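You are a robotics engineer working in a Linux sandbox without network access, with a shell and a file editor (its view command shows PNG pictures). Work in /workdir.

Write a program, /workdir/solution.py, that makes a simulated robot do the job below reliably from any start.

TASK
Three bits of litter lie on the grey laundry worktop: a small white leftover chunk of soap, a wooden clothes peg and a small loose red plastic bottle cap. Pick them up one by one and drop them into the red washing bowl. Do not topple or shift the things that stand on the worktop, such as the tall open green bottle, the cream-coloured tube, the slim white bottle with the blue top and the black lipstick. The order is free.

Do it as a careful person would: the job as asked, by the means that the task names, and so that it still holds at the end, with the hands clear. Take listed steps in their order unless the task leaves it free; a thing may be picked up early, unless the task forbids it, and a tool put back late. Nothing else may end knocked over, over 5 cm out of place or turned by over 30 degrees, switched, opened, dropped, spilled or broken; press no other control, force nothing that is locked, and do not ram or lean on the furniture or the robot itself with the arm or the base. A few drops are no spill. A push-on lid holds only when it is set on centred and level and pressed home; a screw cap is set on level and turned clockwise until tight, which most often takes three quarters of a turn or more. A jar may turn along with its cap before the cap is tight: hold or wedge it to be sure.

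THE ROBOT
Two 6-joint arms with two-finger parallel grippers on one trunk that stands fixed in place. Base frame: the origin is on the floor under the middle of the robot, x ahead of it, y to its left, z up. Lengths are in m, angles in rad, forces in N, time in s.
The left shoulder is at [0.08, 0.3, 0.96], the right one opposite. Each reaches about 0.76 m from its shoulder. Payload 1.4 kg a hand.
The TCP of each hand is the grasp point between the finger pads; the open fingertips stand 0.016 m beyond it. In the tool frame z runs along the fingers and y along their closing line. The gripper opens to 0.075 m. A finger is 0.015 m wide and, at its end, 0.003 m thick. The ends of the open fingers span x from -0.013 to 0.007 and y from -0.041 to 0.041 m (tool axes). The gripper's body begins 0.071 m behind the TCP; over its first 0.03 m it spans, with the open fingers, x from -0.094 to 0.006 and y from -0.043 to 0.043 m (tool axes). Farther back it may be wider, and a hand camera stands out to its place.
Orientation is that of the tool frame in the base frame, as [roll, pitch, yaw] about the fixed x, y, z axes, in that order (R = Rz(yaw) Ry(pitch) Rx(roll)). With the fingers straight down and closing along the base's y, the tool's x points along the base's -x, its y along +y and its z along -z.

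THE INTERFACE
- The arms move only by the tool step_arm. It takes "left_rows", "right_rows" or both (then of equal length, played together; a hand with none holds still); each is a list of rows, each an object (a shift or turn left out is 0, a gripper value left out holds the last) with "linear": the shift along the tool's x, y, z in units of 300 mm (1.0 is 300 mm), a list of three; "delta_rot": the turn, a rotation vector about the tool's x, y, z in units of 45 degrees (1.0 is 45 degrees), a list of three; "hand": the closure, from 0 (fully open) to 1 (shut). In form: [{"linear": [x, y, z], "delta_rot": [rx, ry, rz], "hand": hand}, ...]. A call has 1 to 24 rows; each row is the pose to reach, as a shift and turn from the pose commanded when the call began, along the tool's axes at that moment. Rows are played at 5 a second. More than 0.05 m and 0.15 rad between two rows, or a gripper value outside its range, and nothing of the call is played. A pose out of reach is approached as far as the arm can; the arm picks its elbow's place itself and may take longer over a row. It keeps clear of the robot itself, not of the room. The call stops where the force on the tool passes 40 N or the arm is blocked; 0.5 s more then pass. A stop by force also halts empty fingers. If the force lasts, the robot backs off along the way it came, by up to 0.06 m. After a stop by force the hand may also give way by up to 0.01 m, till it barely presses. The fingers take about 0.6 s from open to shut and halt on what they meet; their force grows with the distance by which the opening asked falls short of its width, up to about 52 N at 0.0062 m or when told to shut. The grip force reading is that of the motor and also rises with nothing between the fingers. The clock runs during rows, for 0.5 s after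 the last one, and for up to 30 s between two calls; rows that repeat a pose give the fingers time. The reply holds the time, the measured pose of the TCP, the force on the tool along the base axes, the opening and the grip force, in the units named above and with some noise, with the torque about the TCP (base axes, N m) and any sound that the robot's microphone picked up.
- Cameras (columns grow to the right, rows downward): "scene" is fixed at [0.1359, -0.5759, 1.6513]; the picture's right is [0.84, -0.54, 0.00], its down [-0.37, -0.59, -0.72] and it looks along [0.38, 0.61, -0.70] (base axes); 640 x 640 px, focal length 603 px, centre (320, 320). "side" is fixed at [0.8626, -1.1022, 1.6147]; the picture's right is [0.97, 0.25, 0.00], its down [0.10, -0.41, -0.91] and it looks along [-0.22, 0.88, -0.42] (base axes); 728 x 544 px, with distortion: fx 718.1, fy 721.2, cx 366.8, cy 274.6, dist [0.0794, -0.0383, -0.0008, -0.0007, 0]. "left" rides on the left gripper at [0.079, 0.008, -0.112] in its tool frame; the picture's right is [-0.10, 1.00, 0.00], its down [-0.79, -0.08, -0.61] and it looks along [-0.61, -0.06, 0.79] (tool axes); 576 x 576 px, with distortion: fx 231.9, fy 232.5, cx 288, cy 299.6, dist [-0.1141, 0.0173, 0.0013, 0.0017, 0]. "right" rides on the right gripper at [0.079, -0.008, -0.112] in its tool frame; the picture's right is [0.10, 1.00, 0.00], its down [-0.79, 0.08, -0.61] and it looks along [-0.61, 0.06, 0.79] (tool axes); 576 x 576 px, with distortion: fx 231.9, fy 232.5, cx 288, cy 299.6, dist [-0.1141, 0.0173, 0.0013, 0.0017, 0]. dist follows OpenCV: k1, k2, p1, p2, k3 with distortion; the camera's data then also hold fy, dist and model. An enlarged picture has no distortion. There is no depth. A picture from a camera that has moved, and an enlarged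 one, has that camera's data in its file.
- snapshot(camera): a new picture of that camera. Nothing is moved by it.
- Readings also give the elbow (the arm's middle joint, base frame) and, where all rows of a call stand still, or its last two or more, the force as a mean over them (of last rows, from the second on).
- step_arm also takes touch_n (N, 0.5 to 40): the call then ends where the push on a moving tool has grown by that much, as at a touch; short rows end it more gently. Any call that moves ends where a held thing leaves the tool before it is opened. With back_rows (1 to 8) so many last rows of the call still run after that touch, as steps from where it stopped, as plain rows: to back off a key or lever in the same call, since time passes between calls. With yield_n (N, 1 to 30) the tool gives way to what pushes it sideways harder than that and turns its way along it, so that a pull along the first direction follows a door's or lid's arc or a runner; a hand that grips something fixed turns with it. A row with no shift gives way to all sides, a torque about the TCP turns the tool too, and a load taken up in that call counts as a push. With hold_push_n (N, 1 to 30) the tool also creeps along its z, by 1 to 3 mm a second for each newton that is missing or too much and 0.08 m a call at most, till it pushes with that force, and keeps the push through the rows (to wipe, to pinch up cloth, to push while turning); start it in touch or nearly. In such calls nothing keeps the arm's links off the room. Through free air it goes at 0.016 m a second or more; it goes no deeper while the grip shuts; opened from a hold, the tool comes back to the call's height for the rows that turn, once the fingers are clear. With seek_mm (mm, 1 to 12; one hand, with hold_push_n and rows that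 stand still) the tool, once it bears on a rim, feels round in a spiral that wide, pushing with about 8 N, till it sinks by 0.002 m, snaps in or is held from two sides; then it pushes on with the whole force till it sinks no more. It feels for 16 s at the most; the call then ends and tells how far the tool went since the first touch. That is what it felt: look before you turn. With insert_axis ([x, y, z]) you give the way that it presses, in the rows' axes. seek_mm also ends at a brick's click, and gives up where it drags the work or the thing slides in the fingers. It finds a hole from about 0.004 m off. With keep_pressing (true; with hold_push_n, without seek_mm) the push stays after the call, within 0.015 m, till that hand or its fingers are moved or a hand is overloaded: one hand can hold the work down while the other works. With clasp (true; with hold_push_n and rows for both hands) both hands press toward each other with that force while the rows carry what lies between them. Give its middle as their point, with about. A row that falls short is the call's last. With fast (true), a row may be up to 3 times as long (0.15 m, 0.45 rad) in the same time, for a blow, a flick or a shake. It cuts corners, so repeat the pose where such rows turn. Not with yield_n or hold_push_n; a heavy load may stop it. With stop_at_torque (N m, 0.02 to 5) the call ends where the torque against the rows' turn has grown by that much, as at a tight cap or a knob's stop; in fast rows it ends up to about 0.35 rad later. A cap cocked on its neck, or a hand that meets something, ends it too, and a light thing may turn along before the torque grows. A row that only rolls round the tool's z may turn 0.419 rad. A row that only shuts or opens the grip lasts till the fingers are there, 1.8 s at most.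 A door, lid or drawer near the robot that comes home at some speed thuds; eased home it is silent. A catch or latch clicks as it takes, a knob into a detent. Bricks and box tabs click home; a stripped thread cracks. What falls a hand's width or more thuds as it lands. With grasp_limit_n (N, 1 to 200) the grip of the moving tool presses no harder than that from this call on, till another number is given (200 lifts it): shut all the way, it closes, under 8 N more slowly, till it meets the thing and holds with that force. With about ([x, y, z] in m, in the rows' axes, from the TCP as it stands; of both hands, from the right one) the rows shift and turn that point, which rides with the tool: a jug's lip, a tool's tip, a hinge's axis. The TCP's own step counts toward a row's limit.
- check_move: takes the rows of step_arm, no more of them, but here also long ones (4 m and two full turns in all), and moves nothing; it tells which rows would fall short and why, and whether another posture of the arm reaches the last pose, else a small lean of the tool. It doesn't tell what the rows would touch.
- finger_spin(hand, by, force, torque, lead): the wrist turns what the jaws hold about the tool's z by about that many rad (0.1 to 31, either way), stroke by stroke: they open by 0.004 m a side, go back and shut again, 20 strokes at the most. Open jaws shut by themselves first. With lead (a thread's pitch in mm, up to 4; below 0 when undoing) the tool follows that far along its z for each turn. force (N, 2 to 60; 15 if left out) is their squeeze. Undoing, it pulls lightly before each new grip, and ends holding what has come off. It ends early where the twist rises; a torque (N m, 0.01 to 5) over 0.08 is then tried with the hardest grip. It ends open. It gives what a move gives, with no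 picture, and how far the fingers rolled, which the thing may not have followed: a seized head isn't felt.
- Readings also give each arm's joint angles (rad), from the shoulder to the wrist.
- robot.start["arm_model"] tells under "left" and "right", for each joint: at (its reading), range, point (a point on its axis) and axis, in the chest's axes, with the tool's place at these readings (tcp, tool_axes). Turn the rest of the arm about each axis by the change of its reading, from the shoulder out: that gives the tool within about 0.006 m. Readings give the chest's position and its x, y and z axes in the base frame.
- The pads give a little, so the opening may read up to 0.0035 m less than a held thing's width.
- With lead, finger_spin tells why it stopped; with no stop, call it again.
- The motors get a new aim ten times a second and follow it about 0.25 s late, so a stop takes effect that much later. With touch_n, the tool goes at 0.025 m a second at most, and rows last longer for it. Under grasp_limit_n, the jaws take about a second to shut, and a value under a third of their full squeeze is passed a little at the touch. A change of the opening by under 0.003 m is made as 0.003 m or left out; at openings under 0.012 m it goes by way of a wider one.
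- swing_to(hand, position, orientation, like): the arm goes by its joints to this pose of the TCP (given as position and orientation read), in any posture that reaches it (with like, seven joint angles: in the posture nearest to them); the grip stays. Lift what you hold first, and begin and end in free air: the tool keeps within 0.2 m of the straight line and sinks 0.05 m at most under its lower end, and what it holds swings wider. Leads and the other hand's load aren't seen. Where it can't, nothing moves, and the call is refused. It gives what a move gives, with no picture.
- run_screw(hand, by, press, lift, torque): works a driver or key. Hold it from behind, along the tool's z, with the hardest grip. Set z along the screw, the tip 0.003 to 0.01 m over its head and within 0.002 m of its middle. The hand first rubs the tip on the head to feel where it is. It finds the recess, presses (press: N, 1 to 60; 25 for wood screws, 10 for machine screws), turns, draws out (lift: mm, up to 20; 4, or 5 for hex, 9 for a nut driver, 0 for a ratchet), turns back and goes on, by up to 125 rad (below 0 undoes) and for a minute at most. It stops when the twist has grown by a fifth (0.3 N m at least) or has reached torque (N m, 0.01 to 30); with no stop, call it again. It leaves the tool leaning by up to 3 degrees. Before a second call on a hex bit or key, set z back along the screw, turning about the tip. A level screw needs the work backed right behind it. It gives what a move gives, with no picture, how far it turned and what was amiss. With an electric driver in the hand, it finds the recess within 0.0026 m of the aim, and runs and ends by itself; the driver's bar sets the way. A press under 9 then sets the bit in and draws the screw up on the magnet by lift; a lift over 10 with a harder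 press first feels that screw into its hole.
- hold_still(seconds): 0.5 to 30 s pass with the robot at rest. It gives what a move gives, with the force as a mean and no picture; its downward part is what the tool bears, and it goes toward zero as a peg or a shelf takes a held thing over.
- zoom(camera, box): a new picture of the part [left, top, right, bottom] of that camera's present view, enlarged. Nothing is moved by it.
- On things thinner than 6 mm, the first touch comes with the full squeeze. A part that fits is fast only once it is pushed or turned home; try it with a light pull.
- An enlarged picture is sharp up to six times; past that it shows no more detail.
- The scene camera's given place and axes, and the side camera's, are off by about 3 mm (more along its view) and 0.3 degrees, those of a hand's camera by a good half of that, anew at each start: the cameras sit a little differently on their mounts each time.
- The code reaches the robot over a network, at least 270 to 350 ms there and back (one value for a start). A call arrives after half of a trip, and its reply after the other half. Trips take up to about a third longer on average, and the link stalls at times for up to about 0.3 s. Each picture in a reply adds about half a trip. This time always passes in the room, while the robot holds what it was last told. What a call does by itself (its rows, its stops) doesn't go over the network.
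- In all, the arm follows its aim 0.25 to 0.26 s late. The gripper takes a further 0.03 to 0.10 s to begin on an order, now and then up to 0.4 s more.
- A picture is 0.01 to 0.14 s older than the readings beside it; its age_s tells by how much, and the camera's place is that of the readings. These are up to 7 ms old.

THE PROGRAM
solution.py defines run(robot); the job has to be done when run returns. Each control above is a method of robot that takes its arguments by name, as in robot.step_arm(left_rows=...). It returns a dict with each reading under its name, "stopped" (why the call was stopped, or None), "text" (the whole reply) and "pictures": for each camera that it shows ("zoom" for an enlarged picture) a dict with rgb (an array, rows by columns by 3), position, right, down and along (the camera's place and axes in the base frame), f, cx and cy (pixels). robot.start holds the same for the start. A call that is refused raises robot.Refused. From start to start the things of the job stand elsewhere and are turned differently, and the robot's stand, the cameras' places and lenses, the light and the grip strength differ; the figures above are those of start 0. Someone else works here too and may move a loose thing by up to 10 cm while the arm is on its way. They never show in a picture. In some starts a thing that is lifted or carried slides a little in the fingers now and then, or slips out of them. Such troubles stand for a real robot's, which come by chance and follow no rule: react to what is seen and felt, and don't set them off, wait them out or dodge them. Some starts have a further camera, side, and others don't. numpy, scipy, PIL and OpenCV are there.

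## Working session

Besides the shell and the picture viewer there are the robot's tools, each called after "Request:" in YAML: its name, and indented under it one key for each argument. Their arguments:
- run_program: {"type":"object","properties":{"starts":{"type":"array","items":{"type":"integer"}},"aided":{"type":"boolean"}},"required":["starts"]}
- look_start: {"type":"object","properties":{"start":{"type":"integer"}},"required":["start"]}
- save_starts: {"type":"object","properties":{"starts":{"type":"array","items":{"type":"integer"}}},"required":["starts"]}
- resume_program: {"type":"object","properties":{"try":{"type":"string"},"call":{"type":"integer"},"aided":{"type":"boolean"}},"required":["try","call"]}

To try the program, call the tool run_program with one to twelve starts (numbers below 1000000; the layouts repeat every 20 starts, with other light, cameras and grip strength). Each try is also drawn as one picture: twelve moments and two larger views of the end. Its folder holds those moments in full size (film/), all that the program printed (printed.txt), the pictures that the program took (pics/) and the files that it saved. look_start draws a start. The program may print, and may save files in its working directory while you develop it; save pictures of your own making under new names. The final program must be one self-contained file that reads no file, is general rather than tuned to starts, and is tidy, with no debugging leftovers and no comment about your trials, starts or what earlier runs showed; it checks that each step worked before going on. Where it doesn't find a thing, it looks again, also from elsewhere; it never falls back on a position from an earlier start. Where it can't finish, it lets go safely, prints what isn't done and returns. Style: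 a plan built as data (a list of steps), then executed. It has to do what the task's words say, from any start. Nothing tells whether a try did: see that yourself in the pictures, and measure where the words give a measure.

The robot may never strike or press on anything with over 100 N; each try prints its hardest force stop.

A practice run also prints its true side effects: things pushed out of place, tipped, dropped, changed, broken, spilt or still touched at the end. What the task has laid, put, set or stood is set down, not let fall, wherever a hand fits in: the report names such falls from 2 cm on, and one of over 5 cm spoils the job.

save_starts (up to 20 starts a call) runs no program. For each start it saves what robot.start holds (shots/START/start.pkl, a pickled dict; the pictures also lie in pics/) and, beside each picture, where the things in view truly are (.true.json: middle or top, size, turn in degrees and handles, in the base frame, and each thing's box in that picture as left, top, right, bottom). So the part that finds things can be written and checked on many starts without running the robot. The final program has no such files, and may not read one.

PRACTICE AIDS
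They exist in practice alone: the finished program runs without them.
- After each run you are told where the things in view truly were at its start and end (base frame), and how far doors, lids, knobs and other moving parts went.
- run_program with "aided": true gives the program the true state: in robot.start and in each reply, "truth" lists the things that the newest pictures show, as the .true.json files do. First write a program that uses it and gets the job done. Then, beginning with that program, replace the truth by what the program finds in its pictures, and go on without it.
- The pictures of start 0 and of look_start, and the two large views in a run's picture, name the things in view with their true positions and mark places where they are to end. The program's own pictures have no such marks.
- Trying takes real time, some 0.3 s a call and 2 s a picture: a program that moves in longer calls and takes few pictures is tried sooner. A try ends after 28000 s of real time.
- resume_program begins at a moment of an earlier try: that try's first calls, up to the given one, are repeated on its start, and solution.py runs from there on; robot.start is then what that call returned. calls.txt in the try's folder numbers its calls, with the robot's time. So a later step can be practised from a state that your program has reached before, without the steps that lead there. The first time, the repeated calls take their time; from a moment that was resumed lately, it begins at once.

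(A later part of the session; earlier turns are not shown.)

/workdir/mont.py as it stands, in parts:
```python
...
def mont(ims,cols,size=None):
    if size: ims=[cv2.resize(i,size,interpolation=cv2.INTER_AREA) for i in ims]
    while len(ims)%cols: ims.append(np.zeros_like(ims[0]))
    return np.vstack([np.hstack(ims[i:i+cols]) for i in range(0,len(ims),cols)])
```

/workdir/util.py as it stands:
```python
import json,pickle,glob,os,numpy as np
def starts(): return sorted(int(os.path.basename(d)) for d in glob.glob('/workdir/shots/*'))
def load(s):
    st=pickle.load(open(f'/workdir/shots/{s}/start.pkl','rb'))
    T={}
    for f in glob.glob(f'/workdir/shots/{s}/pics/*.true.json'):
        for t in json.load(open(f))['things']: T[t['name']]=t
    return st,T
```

View /tmp/a.png

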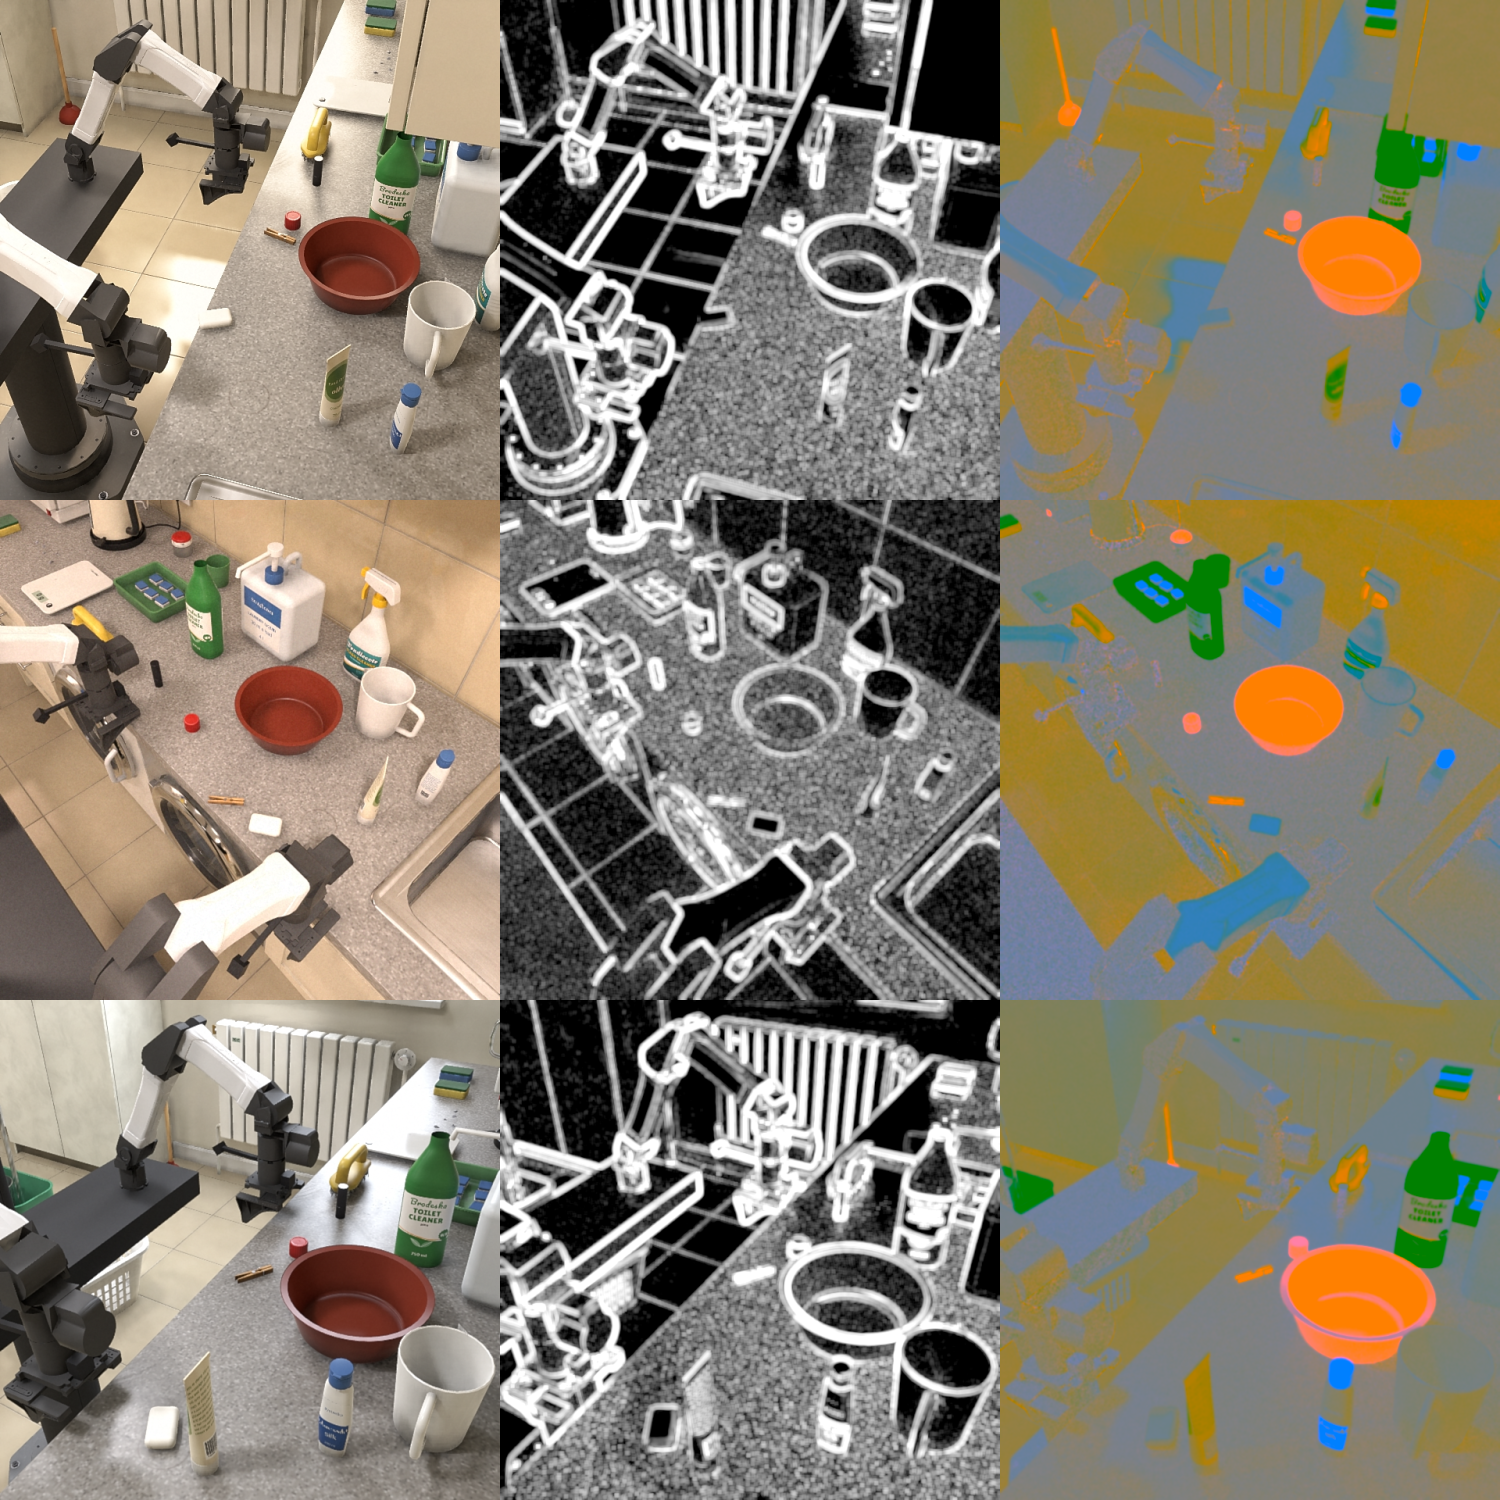

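```bash
cd /workdir; cat > src/10_head.py <<'E'
"""Pick the soap, the clothes peg and the bottle cap off the worktop and drop them into the bowl.

The hands' readings are off by some degrees, so each hand picture is matched to the scene
camera's picture by the speckle of the worktop. That tells where the hand truly is, in the
same frame in which the things are found by their colours and outlines.
"""
from collections import namedtuple

import cv2
import numpy as np
from scipy import ndimage
from scipy.spatial.transform import Rotation

TOP = 0.91  # height of the worktop
UP = np.array([0.0, 0.0, 1.0])
E
cat > src/20_things.py <<'E'
# --------------------------------------------------------------------------- the things

def ring(radius, z, count=16):
    angles = np.arange(count) * 2 * np.pi / count
    return np.column_stack([radius * np.cos(angles), radius * np.sin(angles), np.full(count, z)])


def cone(low_radius, low, high_radius, high, count=16):
    return np.vstack([ring(low_radius, low, count), ring(high_radius, high, count)])


def block(length, width, low, high, bevel=0.0):
    corners = [(length / 2 - bevel, width / 2), (length / 2, width / 2 - bevel)]
    return np.array([(i * x, j * y, z) for x, y in corners for i in (-1, 1) for j in (-1, 1) for z in (low, high)])


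# A thing is sought as convex parts, each of one colour. Its length lies along its own x.
Kind = namedtuple("Kind", "parts length width height round sure")
Place = namedtuple("Place", "xy yaw score")

KINDS = {
    "bowl": Kind([("red", cone(0.083, 0.0, 0.116, 0.081, 32))], 0.232, 0.232, 0.081, True, 0.4),
    "green bottle": Kind([("green", cone(0.038, 0.0, 0.04, 0.035)), ("green", cone(0.038, 0.16, 0.018, 0.235))],
                         0.09, 0.09, 0.265, True, 0.25),
    "brush": Kind([("yellow", block(0.16, 0.055, 0.025, 0.06, 0.018))], 0.165, 0.065, 0.085, False, 0.25),
    "slim bottle": Kind([("blue", cone(0.013, 0.125, 0.013, 0.151)), ("label", cone(0.016, 0.0, 0.014, 0.12))],
                        0.04, 0.04, 0.153, True, 0.25),
    "tube": Kind([("cream", np.vstack([ring(0.016, 0.025), block(0.046, 0.003, 0.17, 0.175)]))],
                 0.048, 0.048, 0.175, False, 0.2),
    "lipstick": Kind([("black", cone(0.0105, 0.0, 0.0105, 0.07))], 0.022, 0.022, 0.072, True, 0.25),
    "cap": Kind([("red", cone(0.018, 0.0, 0.017, 0.028))], 0.036, 0.036, 0.028, True, 0.45),
    "peg": Kind([("wood", block(0.072, 0.011, 0.0, 0.009))], 0.072, 0.012, 0.010, False, 0.35),
    "soap": Kind([("white", block(0.060, 0.038, 0.004, 0.016, 0.005))], 0.062, 0.040, 0.017, False, 0.4),
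}
LITTER = ("cap", "peg", "soap")


def placed(points, xy, yaw):
    """Points of a thing's own frame in the base frame."""
    cos, sin = np.cos(yaw), np.sin(yaw)
    return points @ np.array([[cos, sin, 0], [-sin, cos, 0], [0, 0, 1]]) + [xy[0], xy[1], TOP]
E
cat > src/30_views.py <<'E'
# --------------------------------------------------------------------------- pictures

def plane(low, high, step):
    """A grid of points on the worktop's plane; rows run along x, columns along y."""
    x, y = np.meshgrid(np.arange(low[0], high[0], step), np.arange(low[1], high[1], step), indexing="ij")
    return np.stack([x, y, np.full_like(x, TOP)], -1)


def blur(image, sigma):
    return cv2.GaussianBlur(image, (0, 0), sigma)


def ramp(value, zero, one):
    return np.clip((value - zero) / (one - zero), 0, 1)


class View:
    """A picture with its camera."""

    def __init__(self, picture):
        self.rgb = np.ascontiguousarray(picture["rgb"], np.float32)
        self.grey = self.rgb.mean(-1)
        self.position = np.array(picture["position"], float)
        axes = np.column_stack([picture[name] for name in ("right", "down", "along")])
        self.axes = Rotation.from_matrix(axes).as_matrix()
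        self.focal = np.array([picture["f"], picture.get("fy", picture["f"])])
        self.centre = np.array([picture["cx"], picture["cy"]]) - 0.5
        self.lens = np.array(picture.get("dist", np.zeros(5)), float)

    def project(self, points):
        local = (points - self.position) @ self.axes
        depth = np.maximum(local[..., 2], 1e-6)
        x, y = local[..., 0] / depth, local[..., 1] / depth
        r2 = x * x + y * y
        k1, k2, p1, p2, k3 = self.lens
        gain = 1 + r2 * (k1 + r2 * (k2 + r2 * k3))
        flat = np.stack([x * gain + 2 * p1 * x * y + p2 * (r2 + 2 * x * x),
                         y * gain + 2 * p2 * x * y + p1 * (r2 + 2 * y * y)], -1)
        return np.where((r2 < 4)[..., None], flat * self.focal + self.centre, -1e4)

    def sample(self, image, grid):
        """The image's values at a grid of points, and which of the points lie in the picture."""
        pixels = self.project(grid).astype(np.float32)
        inside = np.all((pixels > 0) & (pixels < np.array(image.shape[1::-1]) - 1), axis=-1)
        return cv2.remap(image, pixels, None, cv2.INTER_LINEAR, borderMode=cv2.BORDER_REPLICATE), inside


def find_edge(view):
    """The x of the worktop's front edge: the hindmost straight step in brightness or tint."""
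    grid = plane((0.38, -0.35), (0.62, 0.35), 0.002)
    colour, inside = view.sample(np.log(view.rgb + 8), grid)
    layers = np.dstack([colour.mean(-1), 3 * (colour[..., 0] - colour[..., 2])])
    steps = (layers[4:] - layers[:-4]) * (inside[4:] & inside[:-4])[..., None]
    strength = np.abs(np.median(steps, axis=1)).sum(-1)
    peaks = (strength == ndimage.maximum_filter1d(strength, 7)) & (strength >= min(0.05, strength.max()))
    return float(grid[2:-2, 0, 0][peaks][-1])
E
cat > src/40_chart.py <<'E'
# --------------------------------------------------------------------------- finding the things

CELL = 0.002
CHART_LOW = np.array([0.36, -0.80])
CHART_GRID = plane(CHART_LOW, (1.26, 0.80), CELL)
DEPTH = 0.56  # of the worktop, from its front edge to near the wall


class Chart:
    """A view laid flat on the worktop's plane, as one map for each colour."""

    def __init__(self, view, edge, robot_balls):
        self.eye = view.position
        self.hidden = np.zeros(CHART_GRID.shape[:2], np.uint8)
        rgb, inside = view.sample(view.rgb, CHART_GRID)
        for centre, radius in zip(*robot_balls):
            self.hide(centre + radius * BALL)
        offset = CHART_GRID - self.eye
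        distance = np.linalg.norm(offset, axis=-1)
        grain = distance ** 2 / np.abs(offset[..., 2]) / view.focal[0]  # length of a pixel on the plane
        self.hidden[~inside | (grain > 0.015)] = 1
        self.trust = np.clip(0.004 / grain, 0, 1).astype(np.float32)
        self.colours = self.sort_colours(rgb, edge)

    def sort_colours(self, rgb, edge):
        """How much each cell is of each colour (0 to 1), measured against the grey worktop."""
        x, y = CHART_GRID[..., 0], CHART_GRID[..., 1]
        worktop = (x > edge) & (x < edge + DEPTH)
        open_top = worktop & (self.hidden == 0) & (np.abs(y) < 0.45)
        log = np.log(blur(rgb, 0.6) + 8)
        tints = np.dstack([log[..., 0] - log[..., 1], log[..., 1] - log[..., 2]])
        usual = tints[open_top] if open_top.any() else np.zeros((1, 2))
        grey_tint = np.median(usual[np.abs(usual).sum(-1) <= max(0.5, np.abs(usual).sum(-1).min())], axis=0)
        redder, yellower = np.moveaxis(tints - grey_tint.astype(np.float32), -1, 0)
        grey = blur(rgb.mean(-1), 0.6)
        plain = worktop & (self.hidden == 0) & (np.hypot(redder, yellower) < 0.15)
        level = self.local_level(grey, plain)
        even = cv2.morphologyEx(grey, cv2.MORPH_OPEN, np.ones((4, 4)))
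        white = ramp((even - level) / np.clip(0.7 * (255 - level), 10, 0.3 * level + 10), 0.1, 0.8)
        white *= ramp(np.hypot(redder, yellower), 0.3, 0.2)
        blue = ramp(-redder, 0.1, 0.25) * ramp(-yellower, 0.1, 0.25)
        return {
            "red": ramp(redder, 0.15, 0.5) * ramp(redder - yellower, 0.05, 0.25),
            "wood": ramp(yellower, 0.08, 0.3) * ramp(redder / np.maximum(yellower, 0.05), 0.25, 0.45)
            * ramp(redder / np.maximum(yellower, 0.05), 1.5, 1.1),
            "yellow": ramp(yellower, 0.3, 0.6) * ramp(redder / np.maximum(yellower, 0.05), 0.45, 0.3) * (redder > 0),
            "green": ramp(-redder, 0.15, 0.35) * ramp(yellower, 0.0, 0.15),
            "cream": ramp(yellower - redder, 0.025, 0.08) * ramp(redder, -0.45, -0.3) * (yellower > 0),
            "black": ramp(grey / level, 0.65, 0.4) * ramp(np.hypot(redder, yellower), 0.4, 0.25),
            "blue": blue,
            "white": white,
            "label": np.maximum(blue, white),
        }

    @staticmethod
    def local_level(grey, plain):
        """The worktop's own brightness around each cell."""
        small, weight = grey[::4, ::4], plain[::4, ::4].astype(np.float32)
        overall = np.median(small[weight > 0]) if weight.any() else 128.0
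        level = (blur(small * weight, 8) + 1e-3 * overall) / (blur(weight, 8) + 1e-3)
        for _ in range(3):
            kept = weight / (1 + ((small - level) / (0.1 * level + 1)) ** 4)
            level = (blur(small * kept, 4) + 0.01 * level) / (blur(kept, 4) + 0.01)
        return cv2.resize(level.astype(np.float32), grey.shape[::-1]) + 1

    def cells(self, points):
        """Where the camera sees points against the plane, as (column, row) of the chart."""
        drop = np.maximum(self.eye[2] - points[..., 2:], 0.02 * (self.eye[2] - TOP))
        flat = self.eye[:2] + (points[..., :2] - self.eye[:2]) * (self.eye[2] - TOP) / drop
        return ((flat - CHART_LOW) / CELL)[..., ::-1].astype(np.float32)

    def hide(self, points, margin=0):
        """Mark what a convex body covers as not seen."""
        hull = cv2.convexHull(self.cells(points)).round().astype(np.int32)
        cv2.fillConvexPoly(self.hidden, hull, 1)
        if margin:
            cv2.polylines(self.hidden, [hull], True, 1, 2 * margin)

    def compare(self, colour, points):
        """For a convex body: its outline's contrast in that colour, and the weight of this evidence."""
        hull = cv2.convexHull(self.cells(points))[:, 0]
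        low = np.maximum(hull.min(0).astype(int) - 7, 0)
        high = np.minimum(hull.max(0).astype(int) + 8, self.hidden.shape[::-1])
        if np.any(high - low < 3):
            return 0.0, 0.0
        window = np.s_[low[1]:high[1], low[0]:high[0]]
        body = np.zeros((high - low)[::-1], np.uint8)
        cv2.fillConvexPoly(body, ((hull - low) * 16).round().astype(np.int32), 255, cv2.LINE_AA, 4)
        around = cv2.dilate(body, RIM) - body
        seen, amount = self.hidden[window] == 0, self.colours[colour][window]
        inner, outer = body * seen / 255, around * seen / 255
        contrast = np.sum(inner * amount) / (inner.sum() + 3) - np.sum(outer * amount) / (outer.sum() + 3)
        share = np.sum(inner * self.trust[window]) / (cv2.contourArea(hull) + 0.6 * cv2.arcLength(hull, True))
        return contrast, share


RIM = cv2.getStructuringElement(cv2.MORPH_ELLIPSE, (11, 11))
BALL = np.vstack([ring(np.sqrt(1 - z * z), z, 10) for z in (-0.9, -0.5, 0.0, 0.5, 0.9)])


def match(kind, charts, xy, yaw):
    """How well the charts show a thing of this kind at this place, up to about 1."""
    scores = []
    for colour, points in kind.parts:
        contrast, weight = np.transpose([chart.compare(colour, placed(points, xy, yaw)) for chart in charts])
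        scores.append(contrast @ weight / (weight.sum() + 0.2))
    return np.mean(scores)


def fit(kind, charts, xy):
    """The best place for a thing near xy."""
    yaws = [0.0] if kind.round else np.arange(8) * np.pi / 8
    score, yaw = max((match(kind, charts, xy, yaw), yaw) for yaw in yaws)
    state = np.array([xy[0], xy[1], yaw])
    moves = np.diag([1.0, 1.0, 30.0])[:2 if kind.round else 3]
    for step in (0.008, 0.004, 0.002, 0.001):
        for _ in range(6):
            before = score
            for move in np.vstack([moves, -moves]) * step:
                tried = match(kind, charts, (state + move)[:2], (state + move)[2])
                if tried > score:
                    score, state = tried, state + move
            if score == before:
                break
    return Place(state[:2], state[2], score)


def candidates(kind, charts, edge, count=3):
    """The spots where the kind's colours gather at the right heights in all charts."""
    grid = plane((edge - 0.005, -0.56), (edge + DEPTH - 0.1, 0.66), 2 * CELL)
    size = max(kind.width / 4, 0.004) / (2 * CELL)
    total = 0.0
    for colour, points in kind.parts:
        amount = weight = 0.0
        for chart in charts:
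            seen = (chart.hidden == 0) * chart.trust
            layers = np.dstack([chart.colours[colour] * seen, seen]).astype(np.float32)
            for z in np.linspace(points[:, 2].min(), points[:, 2].max(), 11)[1::2]:
                level = cv2.remap(layers, chart.cells(grid + z * UP), None, cv2.INTER_LINEAR)
                amount, weight = amount + level[..., 0], weight + level[..., 1]
        total = total + (blur(amount, size) / (blur(weight, size) + 1)
                         - 0.7 * blur(amount, 4 * size) / (blur(weight, 4 * size) + 1))
    peaks = (total == ndimage.maximum_filter(total, 13)) & (total > max(0.05, 0.3 * total.max()))
    return grid[peaks][np.argsort(-total[peaks])[:count], :2]


def find_things(charts, edge):
    """The best place of each thing. A thing once found is hidden from the search for the next."""
    found = {}
    for name, kind in KINDS.items():
        places = [fit(kind, charts, xy) for xy in candidates(kind, charts, edge)]
        places = [place for place in places if not any(overlap(name, place, *other) for other in found.items()
                                                       if other[1].score >= KINDS[other[0]].sure)]
        if not places:
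            continue
        found[name] = best = max(places, key=lambda place: place.score)
        if best.score >= kind.sure:
            body = np.vstack([points for _, points in kind.parts])
            for chart in charts:
                chart.hide(placed(np.vstack([body, body * [0.7, 0.7, 0]]), best.xy, best.yaw), margin=2)
    return found


def overlap(name, place, other_name, other):
    """Whether two things would have to stand in each other."""
    return np.linalg.norm(place.xy - other.xy) < 0.35 * (KINDS[name].width + KINDS[other_name].width)
E
cat > build.sh <<'E'
#!/bin/bash
cd /workdir; python3 - <<'P'
import glob
open('lib.py','w').write('\n\n'.join(open(f).read().rstrip('\n')+'\n' for f in sorted(glob.glob('src/[0-9]*.py'))))
P
E
chmod +x build.sh; ./build.sh
cat > truth.py <<'E'
from util import *
NAMES={'bowl':'washing bowl','green bottle':'toilet cleaner bottle','brush':'scrubbing brush','slim bottle':'conditioner bottle','tube':'hand cream tube','lipstick':'lipstick cap','cap':'lid','peg':'clothes peg','soap':'bar of soap'}
def layouts():
    if os.path.exists('/tmp/lay.pkl'): return pickle.load(open('/tmp/lay.pkl','rb'))
    L={l:{} for l in range(20)}
    for s in starts():
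        for f in glob.glob(f'/workdir/shots/{s}/pics/*.true.json'):
            for t in json.load(open(f))['things']: L[s%20][t['name']]=t
    for f in glob.glob('/workdir/runs/005*/log.pkl'):
        for _,r in pickle.load(open(f,'rb')):
            for t in r.get('truth',[]): L[int(f.split('start')[1].split('/')[0])%20].setdefault(t['name'],t)
    pickle.dump(L,open('/tmp/lay.pkl','wb')); return L
E
cat > t_det.py <<'E'
from lib import *; from truth import *; import sys,time
from multiprocessing import Pool
cv2.setNumThreads(1)
L=layouts()
cams=sys.argv[1].split(',')
def one(s):
    st=pickle.load(open(f'shots/{s}/start.pkl','rb')); T=L[s%20]; t0=time.time()
    vs=[View(st['pictures'][c]) for c in cams]; edge=find_edge(vs[0])
    balls=robot_balls_of(st) if 'robot_balls_of' in globals() else ([],[])
    f=find_things([Chart(v,edge,balls) for v in vs],edge); out={}
    for n,k in KINDS.items():
        t=T.get(NAMES[n])
        if n not in f: out[n]=(np.nan,0,0); continue
        if t is None: out[n]=(-1,0,f[n].score); continue
        out[n]=(np.linalg.norm(f[n].xy-t['centre'][:2])*1000,(np.degrees(f[n].yaw)-t['yaw']+90)%180-90,f[n].score)
    return s,edge-(T['scrubbing brush']['centre'][0]-0.088),out,time.time()-t0
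if __name__=='__main__':
    R=Pool(2).map(one,[int(a) for a in sys.argv[2:]] or starts())
    print('edge err',np.percentile([r[1] for r in R],[0,10,50,90,100]).round(3),'time',np.mean([r[3] for r in R]))
    for n in KINDS:
        A=np.array([r[2][n] for r in R]); good=A[:,0]<20
        print(n,'err',np.percentile(A[good,0],[50,90,100]).round(1),'yaw',np.percentile(np.abs(A[good,1]),[50,100]).round(0),'score',np.percentile(A[good,2],[0,10,50]).round(2),'bad',[(r[0],np.round(r[2][n][0]).item(),round(float(r[2][n][2]),2)) for r in R if not r[2][n][0]<20 or r[2][n][2]<KINDS[n].sure])
E
python3 t_det.py scene,side
```

```text
edge err [-0.02  -0.008  0.002  0.074  0.14 ] time 0.7924793521563213
bowl err [ 5.4  9.4 14. ] yaw [0. 0.] score [0.59 0.64 0.73] bad [(4, 36.0, 0.3), (31, 42.0, 0.41)]
green bottle err [-1.  15.5 19.8] yaw [ 0. 88.] score [0.2  0.27 0.36] bad [(3, -1, 0.21), (5, 41.0, 0.21), (15, 158.0, 0.23), (22, 202.0, 0.21), (23, -1, 0.2), (25, 22.0, 0.32), (31, 41.0, 0.34), (38, 31.0, 0.24), (39, -1, 0.24), (1040, 73.0, 0.28), (6045, 25.0, 0.24), (15054, -1, 0.24), (19058, 25.0, 0.35)]
brush err [ 8.5 12.6 17. ] yaw [ 3. 12.] score [0.09 0.28 0.46] bad [(0, 33.0, 0.17), (1, nan, 0.0), (4, nan, 0.0), (5, 22.0, 0.44), (10, 10.0, 0.16), (11, 25.0, 0.39), (13, 45.0, 0.17), (17, 20.0, 0.35), (18, 24.0, 0.33), (23, nan, 0.0), (24, nan, 0.0), (29, 45.0, 0.28), (31, nan, 0.0), (33, 25.0, 0.38), (37, 48.0, 0.38), (39, 114.0, 0.36), (4043, 2.0, 0.09), (5044, nan, 0.0), (8047, 4.0, 0.14), (9048, 26.0, 0.15), (10049, 33.0, 0.19), (16055, 37.0, 0.18)]
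slim bottle err [ 4.2  9.1 17. ] yaw [50. 89.] score [0.32 0.39 0.51] bad [(7, 610.0, 0.27), (10, 21.0, 0.33)]
tube err [ 5.  12.4 16.3] yaw [ 5. 76.] score [0.36 0.47 0.58] bad [(22, 21.0, 0.56), (23, 652.0, 0.23), (28, 21.0, 0.62), (6045, 328.0, 0.27)]
lipstick err [ 4.1 10.3 18.7] yaw [0. 0.] score [0.45 0.51 0.64] bad [(4, 324.0, 0.3), (5, 21.0, 0.55), (14, 429.0, 0.62), (34, 429.0, 0.61), (5044, 426.0, 0.48)]
cap err [ 4.7  9.3 19. ] yaw [0. 0.] score [0.47 0.56 0.67] bad [(4, 164.0, 0.22), (13, nan, 0.0), (23, nan, 0.0), (5044, nan, 0.0)]
peg err [ 5.2  9.7 17.3] yaw [1. 4.] score [0.24 0.29 0.47] bad [(0, 6.0, 0.28), (4, 844.0, 0.16), (5, 16.0, 0.29), (7, 17.0, 0.24), (9, 542.0, 0.07), (12, 359.0, 0.04), (13, 829.0, 0.14), (17, 11.0, 0.33), (22, 15.0, 0.26), (23, 465.0, 0.05), (29, 5.0, 0.28), (32, nan, 0.0), (33, 389.0, 0.14), (34, 7.0, 0.28), (5044, 680.0, 0.17), (10049, 822.0, 0.08), (13052, 448.0, 0.08)]
soap err [ 5.   8.5 14. ] yaw [ 3. 42.] score [0.37 0.5  0.63] bad [(4, 943.0, 0.49), (5, 368.0, 0.42), (13, 456.0, 0.46), (22, 399.0, 0.34), (3042, 674.0, 0.49), (5044, 367.0, 0.52), (9048, 8.0, 0.37)]
```

```bash
cd /workdir; cat > src/50_kin.py <<'E'
# --------------------------------------------------------------------------- the arm's geometry

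BASES = {"left": np.array([0.06, 0.3, 0.96]), "right": np.array([0.06, -0.3, 0.96])}
SHOULDER, UPPER_ARM, FOREARM, WRIST_LINK = 0.02, 0.264, 0.2523, 0.074
WRIST_TO_TCP = np.array([0.044, 0.0, 0.1663])
FULL_GAP = 0.075
# The joints: swing, shoulder, elbow (0 is straight), wrist pitch, wrist side, roll.
JOINT_LOW = np.array([-2.0, -1.0, 0.15, -1.2, -1.4, -1.97])
JOINT_HIGH = np.array([2.0, 1.9, 2.6, 1.72, 1.4, 1.97])


def dot(a, b):
    return np.sum(a * b, axis=-1)


def swing_axes(swing):
    cos, sin, zero = np.cos(swing), np.sin(swing), np.zeros_like(swing)
    return np.stack([cos, sin, zero], -1), np.stack([-sin, cos, zero], -1)


def chain(side, joints):
    """Shoulder, elbow, knuckle and wrist points, the wrist motor's direction and the tool's axes."""
    out, across = swing_axes(joints[..., 0])
    pitch = np.cumsum(joints[..., 1:4], axis=-1)[..., None]
    upper, fore, link = np.moveaxis(np.sin(pitch) * out[..., None, :] + np.cos(pitch) * UP, -2, 0)
    shoulder = BASES[side] + SHOULDER * out
    elbow = shoulder + UPPER_ARM * upper
    knuckle = elbow + FOREARM * fore
    back = np.cross(across, link)
    z = np.cos(joints[..., 4:5]) * link + np.sin(joints[..., 4:5]) * across
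    x = np.cos(joints[..., 5:6]) * back + np.sin(joints[..., 5:6]) * np.cross(z, back)
    return shoulder, elbow, knuckle, knuckle + WRIST_LINK * link, -back, np.stack([x, np.cross(z, x), z], -1)


def forward(side, joints):
    """The TCP and the tool's axes (as columns) at these joint angles."""
    *_, wrist, _, axes = chain(side, joints)
    return wrist + axes @ WRIST_TO_TCP, axes


def inverse(side, tcp, axes):
    """Elbow-up joint angles for a pose; out of reach, the elbow comes out straight."""
    wrist = tcp - axes @ WRIST_TO_TCP - BASES[side]
    swing = np.arctan2(wrist[..., 1], wrist[..., 0])
    out, across = swing_axes(swing)
    x, z = axes[..., 0], axes[..., 2]
    pitch = np.arctan2(dot(z, out), z[..., 2]) % (2 * np.pi)
    link = np.sin(pitch)[..., None] * out + np.cos(pitch)[..., None] * UP
    back = np.cross(across, link)
    knuckle = wrist - WRIST_LINK * link - SHOULDER * out
    cosine = (dot(knuckle, knuckle) - UPPER_ARM ** 2 - FOREARM ** 2) / (2 * UPPER_ARM * FOREARM)
    bend = np.arccos(np.clip(cosine, -1, 1))
    lift = (np.arctan2(dot(knuckle, out), knuckle[..., 2])
            - np.arctan2(FOREARM * np.sin(bend), UPPER_ARM + FOREARM * np.cos(bend)))
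    return np.stack([swing, lift, bend, pitch - lift - bend, np.arcsin(np.clip(dot(z, across), -1, 1)),
                     np.arctan2(dot(x, np.cross(z, back)), dot(x, back))], -1)


def tool_axes(heading, lean, bank=0.0):
    """Fingers down, then leant forward along the heading and banked sideways."""
    angles = np.stack(np.broadcast_arrays(heading, bank, -np.asarray(lean)), -1).astype(float)
    turn = Rotation.from_euler("ZXY", angles.reshape(-1, 3)).as_matrix()
    return (turn * [-1, 1, -1]).reshape(angles.shape[:-1] + (3, 3))


# Balls that cover the hand, as x, y, z and radius in the tool frame; a finger's y counts from its pad.
FINGER_BALLS = np.array([(-0.003, 0.002, 0.008, 0.008), (-0.005, 0.003, -0.007, 0.011), (-0.005, 0.007, -0.026, 0.013),
                         (-0.021, 0.005, -0.030, 0.012), (-0.008, 0.013, -0.054, 0.018),
                         (-0.035, 0.012, -0.056, 0.018), (-0.068, 0.014, -0.064, 0.018)])
PALM_BALLS = np.array([(x, y, -0.086, 0.023) for x in (-0.011, -0.044, -0.077) for y in (-0.027, 0.027)]
                      + [(-0.044, 0.0, z, 0.035) for z in (-0.115, -0.145, -0.175)]
                      + [(x, 0.0, -0.123, 0.012) for x in (0.005, 0.025, 0.045, 0.065)])
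CAMERA_BALLS = {"left": (0.086, 0.009, -0.121, 0.017), "right": (0.086, -0.009, -0.121, 0.017)}


def body_balls(side, joints, gap):
    """Centres and radii of balls that cover the whole arm; the fingers' come first."""
    shoulder, elbow, knuckle, wrist, motor, axes = chain(side, joints)
    finger = FINGER_BALLS + [0, gap / 2, 0, 0]
    hand = np.vstack([finger, finger * [1, -1, 1, 1], PALM_BALLS, CAMERA_BALLS[side]])
    centres = wrist[..., None, :] + (hand[:, :3] + WRIST_TO_TCP) @ np.swapaxes(axes, -1, -2)
    links = [wrist + 0.06 * motor, (wrist + knuckle) / 2 + 0.015 * motor]
    links += [knuckle + share * (elbow - knuckle) for share in np.linspace(0, 1, 7)]
    links += [elbow + share * (shoulder - elbow) for share in (0.2, 0.4, 0.6, 0.8)]
    radii = np.concatenate([hand[:, 3], np.full(len(links), 0.045)])
    return np.concatenate([centres, np.stack(links, -2)], -2), radii
E
./build.sh; cat > t_balls.py <<'E'
from lib import *; from util import *; from mont import *
def robot_balls_of(st,grow=0.02):
    B=[body_balls(h,inverse(h,np.array(st[h+'_position']),Rotation.from_euler('xyz',st[h+'_orientation']).as_matrix()),0.075) for h in BASES]
    return np.vstack([b[0] for b in B]),np.concatenate([b[1] for b in B])+grow
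if __name__=='__main__':
  ims=[]
  for s,c in((0,'side'),(3,'scene'),(16,'scene'),(10,'scene')):
    st,T=load(s); v=View(st['pictures'][c]); im=st['pictures'][c]['rgb'][...,::-1].copy(); im=cv2.resize(im,None,fx=2,fy=2)
    C,R=robot_balls_of(st,0)
    for p,r in zip(C,R):
        u=v.project(p)*2; cv2.circle(im,tuple(int(a) for a in u),int(2*r*v.focal[0]/((p-v.position)@v.axes[:,2])),(0,255,0),1)
    u=v.project(np.array(st['left_position' if s!=16 else 'right_position'])+[-0.03,0,0.15])*2
    ims.append(cv2.getRectSubPix(im,(600,560),tuple(float(a) for a in u)))
  cv2.imwrite('/tmp/a.png',mont(ims,2))
E
python3 t_balls.py; sed -i 's/^from multiprocessing/from t_balls import robot_balls_of\nfrom multiprocessing/' t_det.py
python3 - <<'E'
from lib import *; from truth import *
L=layouts(); np.set_printoptions(linewidth=250)
n=0
for s in starts():
    st,_=load(s); v=View(st['pictures']['scene']); e=L[s%20]['scrubbing brush']['centre'][0]-0.088
    if abs(find_edge(v)-e)>0.012 and n<8:
        n+=1
        grid = plane((0.38, -0.35), (0.62, 0.35), 0.002)
        colour, inside = v.sample(np.log(v.rgb + 8), grid)
        layers = np.dstack([colour.mean(-1), 3 * (colour[..., 0] - colour[..., 2])])
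        steps = (layers[4:] - layers[:-4]) * (inside[4:] & inside[:-4])[..., None]
        strength = np.abs(np.median(steps, axis=1)).sum(-1); pk=(strength == ndimage.maximum_filter1d(strength, 7))&(strength>0.03)
        print(s,round(e,3),v.position.round(2),[(round(float(a),3),round(float(b),2)) for a,b in zip(grid[2:-2,0,0][pk],strength[pk])])
E
```

```text
4 0.47 [ 0.68 -0.62  1.69] [(0.46, 0.21), (0.472, 0.23), (0.492, 0.04), (0.504, 0.06), (0.61, 0.06)]
6 0.47 [ 0.68 -0.59  1.72] [(0.458, 0.22), (0.466, 0.57), (0.51, 0.07), (0.522, 0.04), (0.612, 0.04)]
8 0.47 [ 0.41 -0.65  1.72] [(0.388, 0.07), (0.47, 0.22), (0.482, 0.03), (0.496, 0.1), (0.52, 0.05), (0.554, 0.05)]
9 0.47 [ 0.88 -1.03  1.84] [(0.468, 0.47), (0.508, 0.06), (0.568, 0.03)]
10 0.47 [0.55 0.86 1.53] [(0.402, 0.06), (0.412, 0.05), (0.458, 0.25), (0.48, 0.04), (0.52, 0.03), (0.542, 0.04), (0.592, 0.04)]
12 0.47 [ 0.83 -0.75  1.62] [(0.404, 0.18), (0.412, 0.15), (0.468, 0.38), (0.49, 0.08), (0.51, 0.07), (0.522, 0.05), (0.582, 0.04)]
13 0.47 [ 0.92 -0.65  1.54] [(0.474, 0.52), (0.514, 0.05), (0.526, 0.06), (0.568, 0.04), (0.596, 0.07)]
16 0.47 [0.42 0.87 1.92] [(0.4, 0.05), (0.456, 0.03), (0.474, 0.36), (0.488, 0.04), (0.498, 0.04), (0.51, 0.06), (0.526, 0.04), (0.572, 0.05)]
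```

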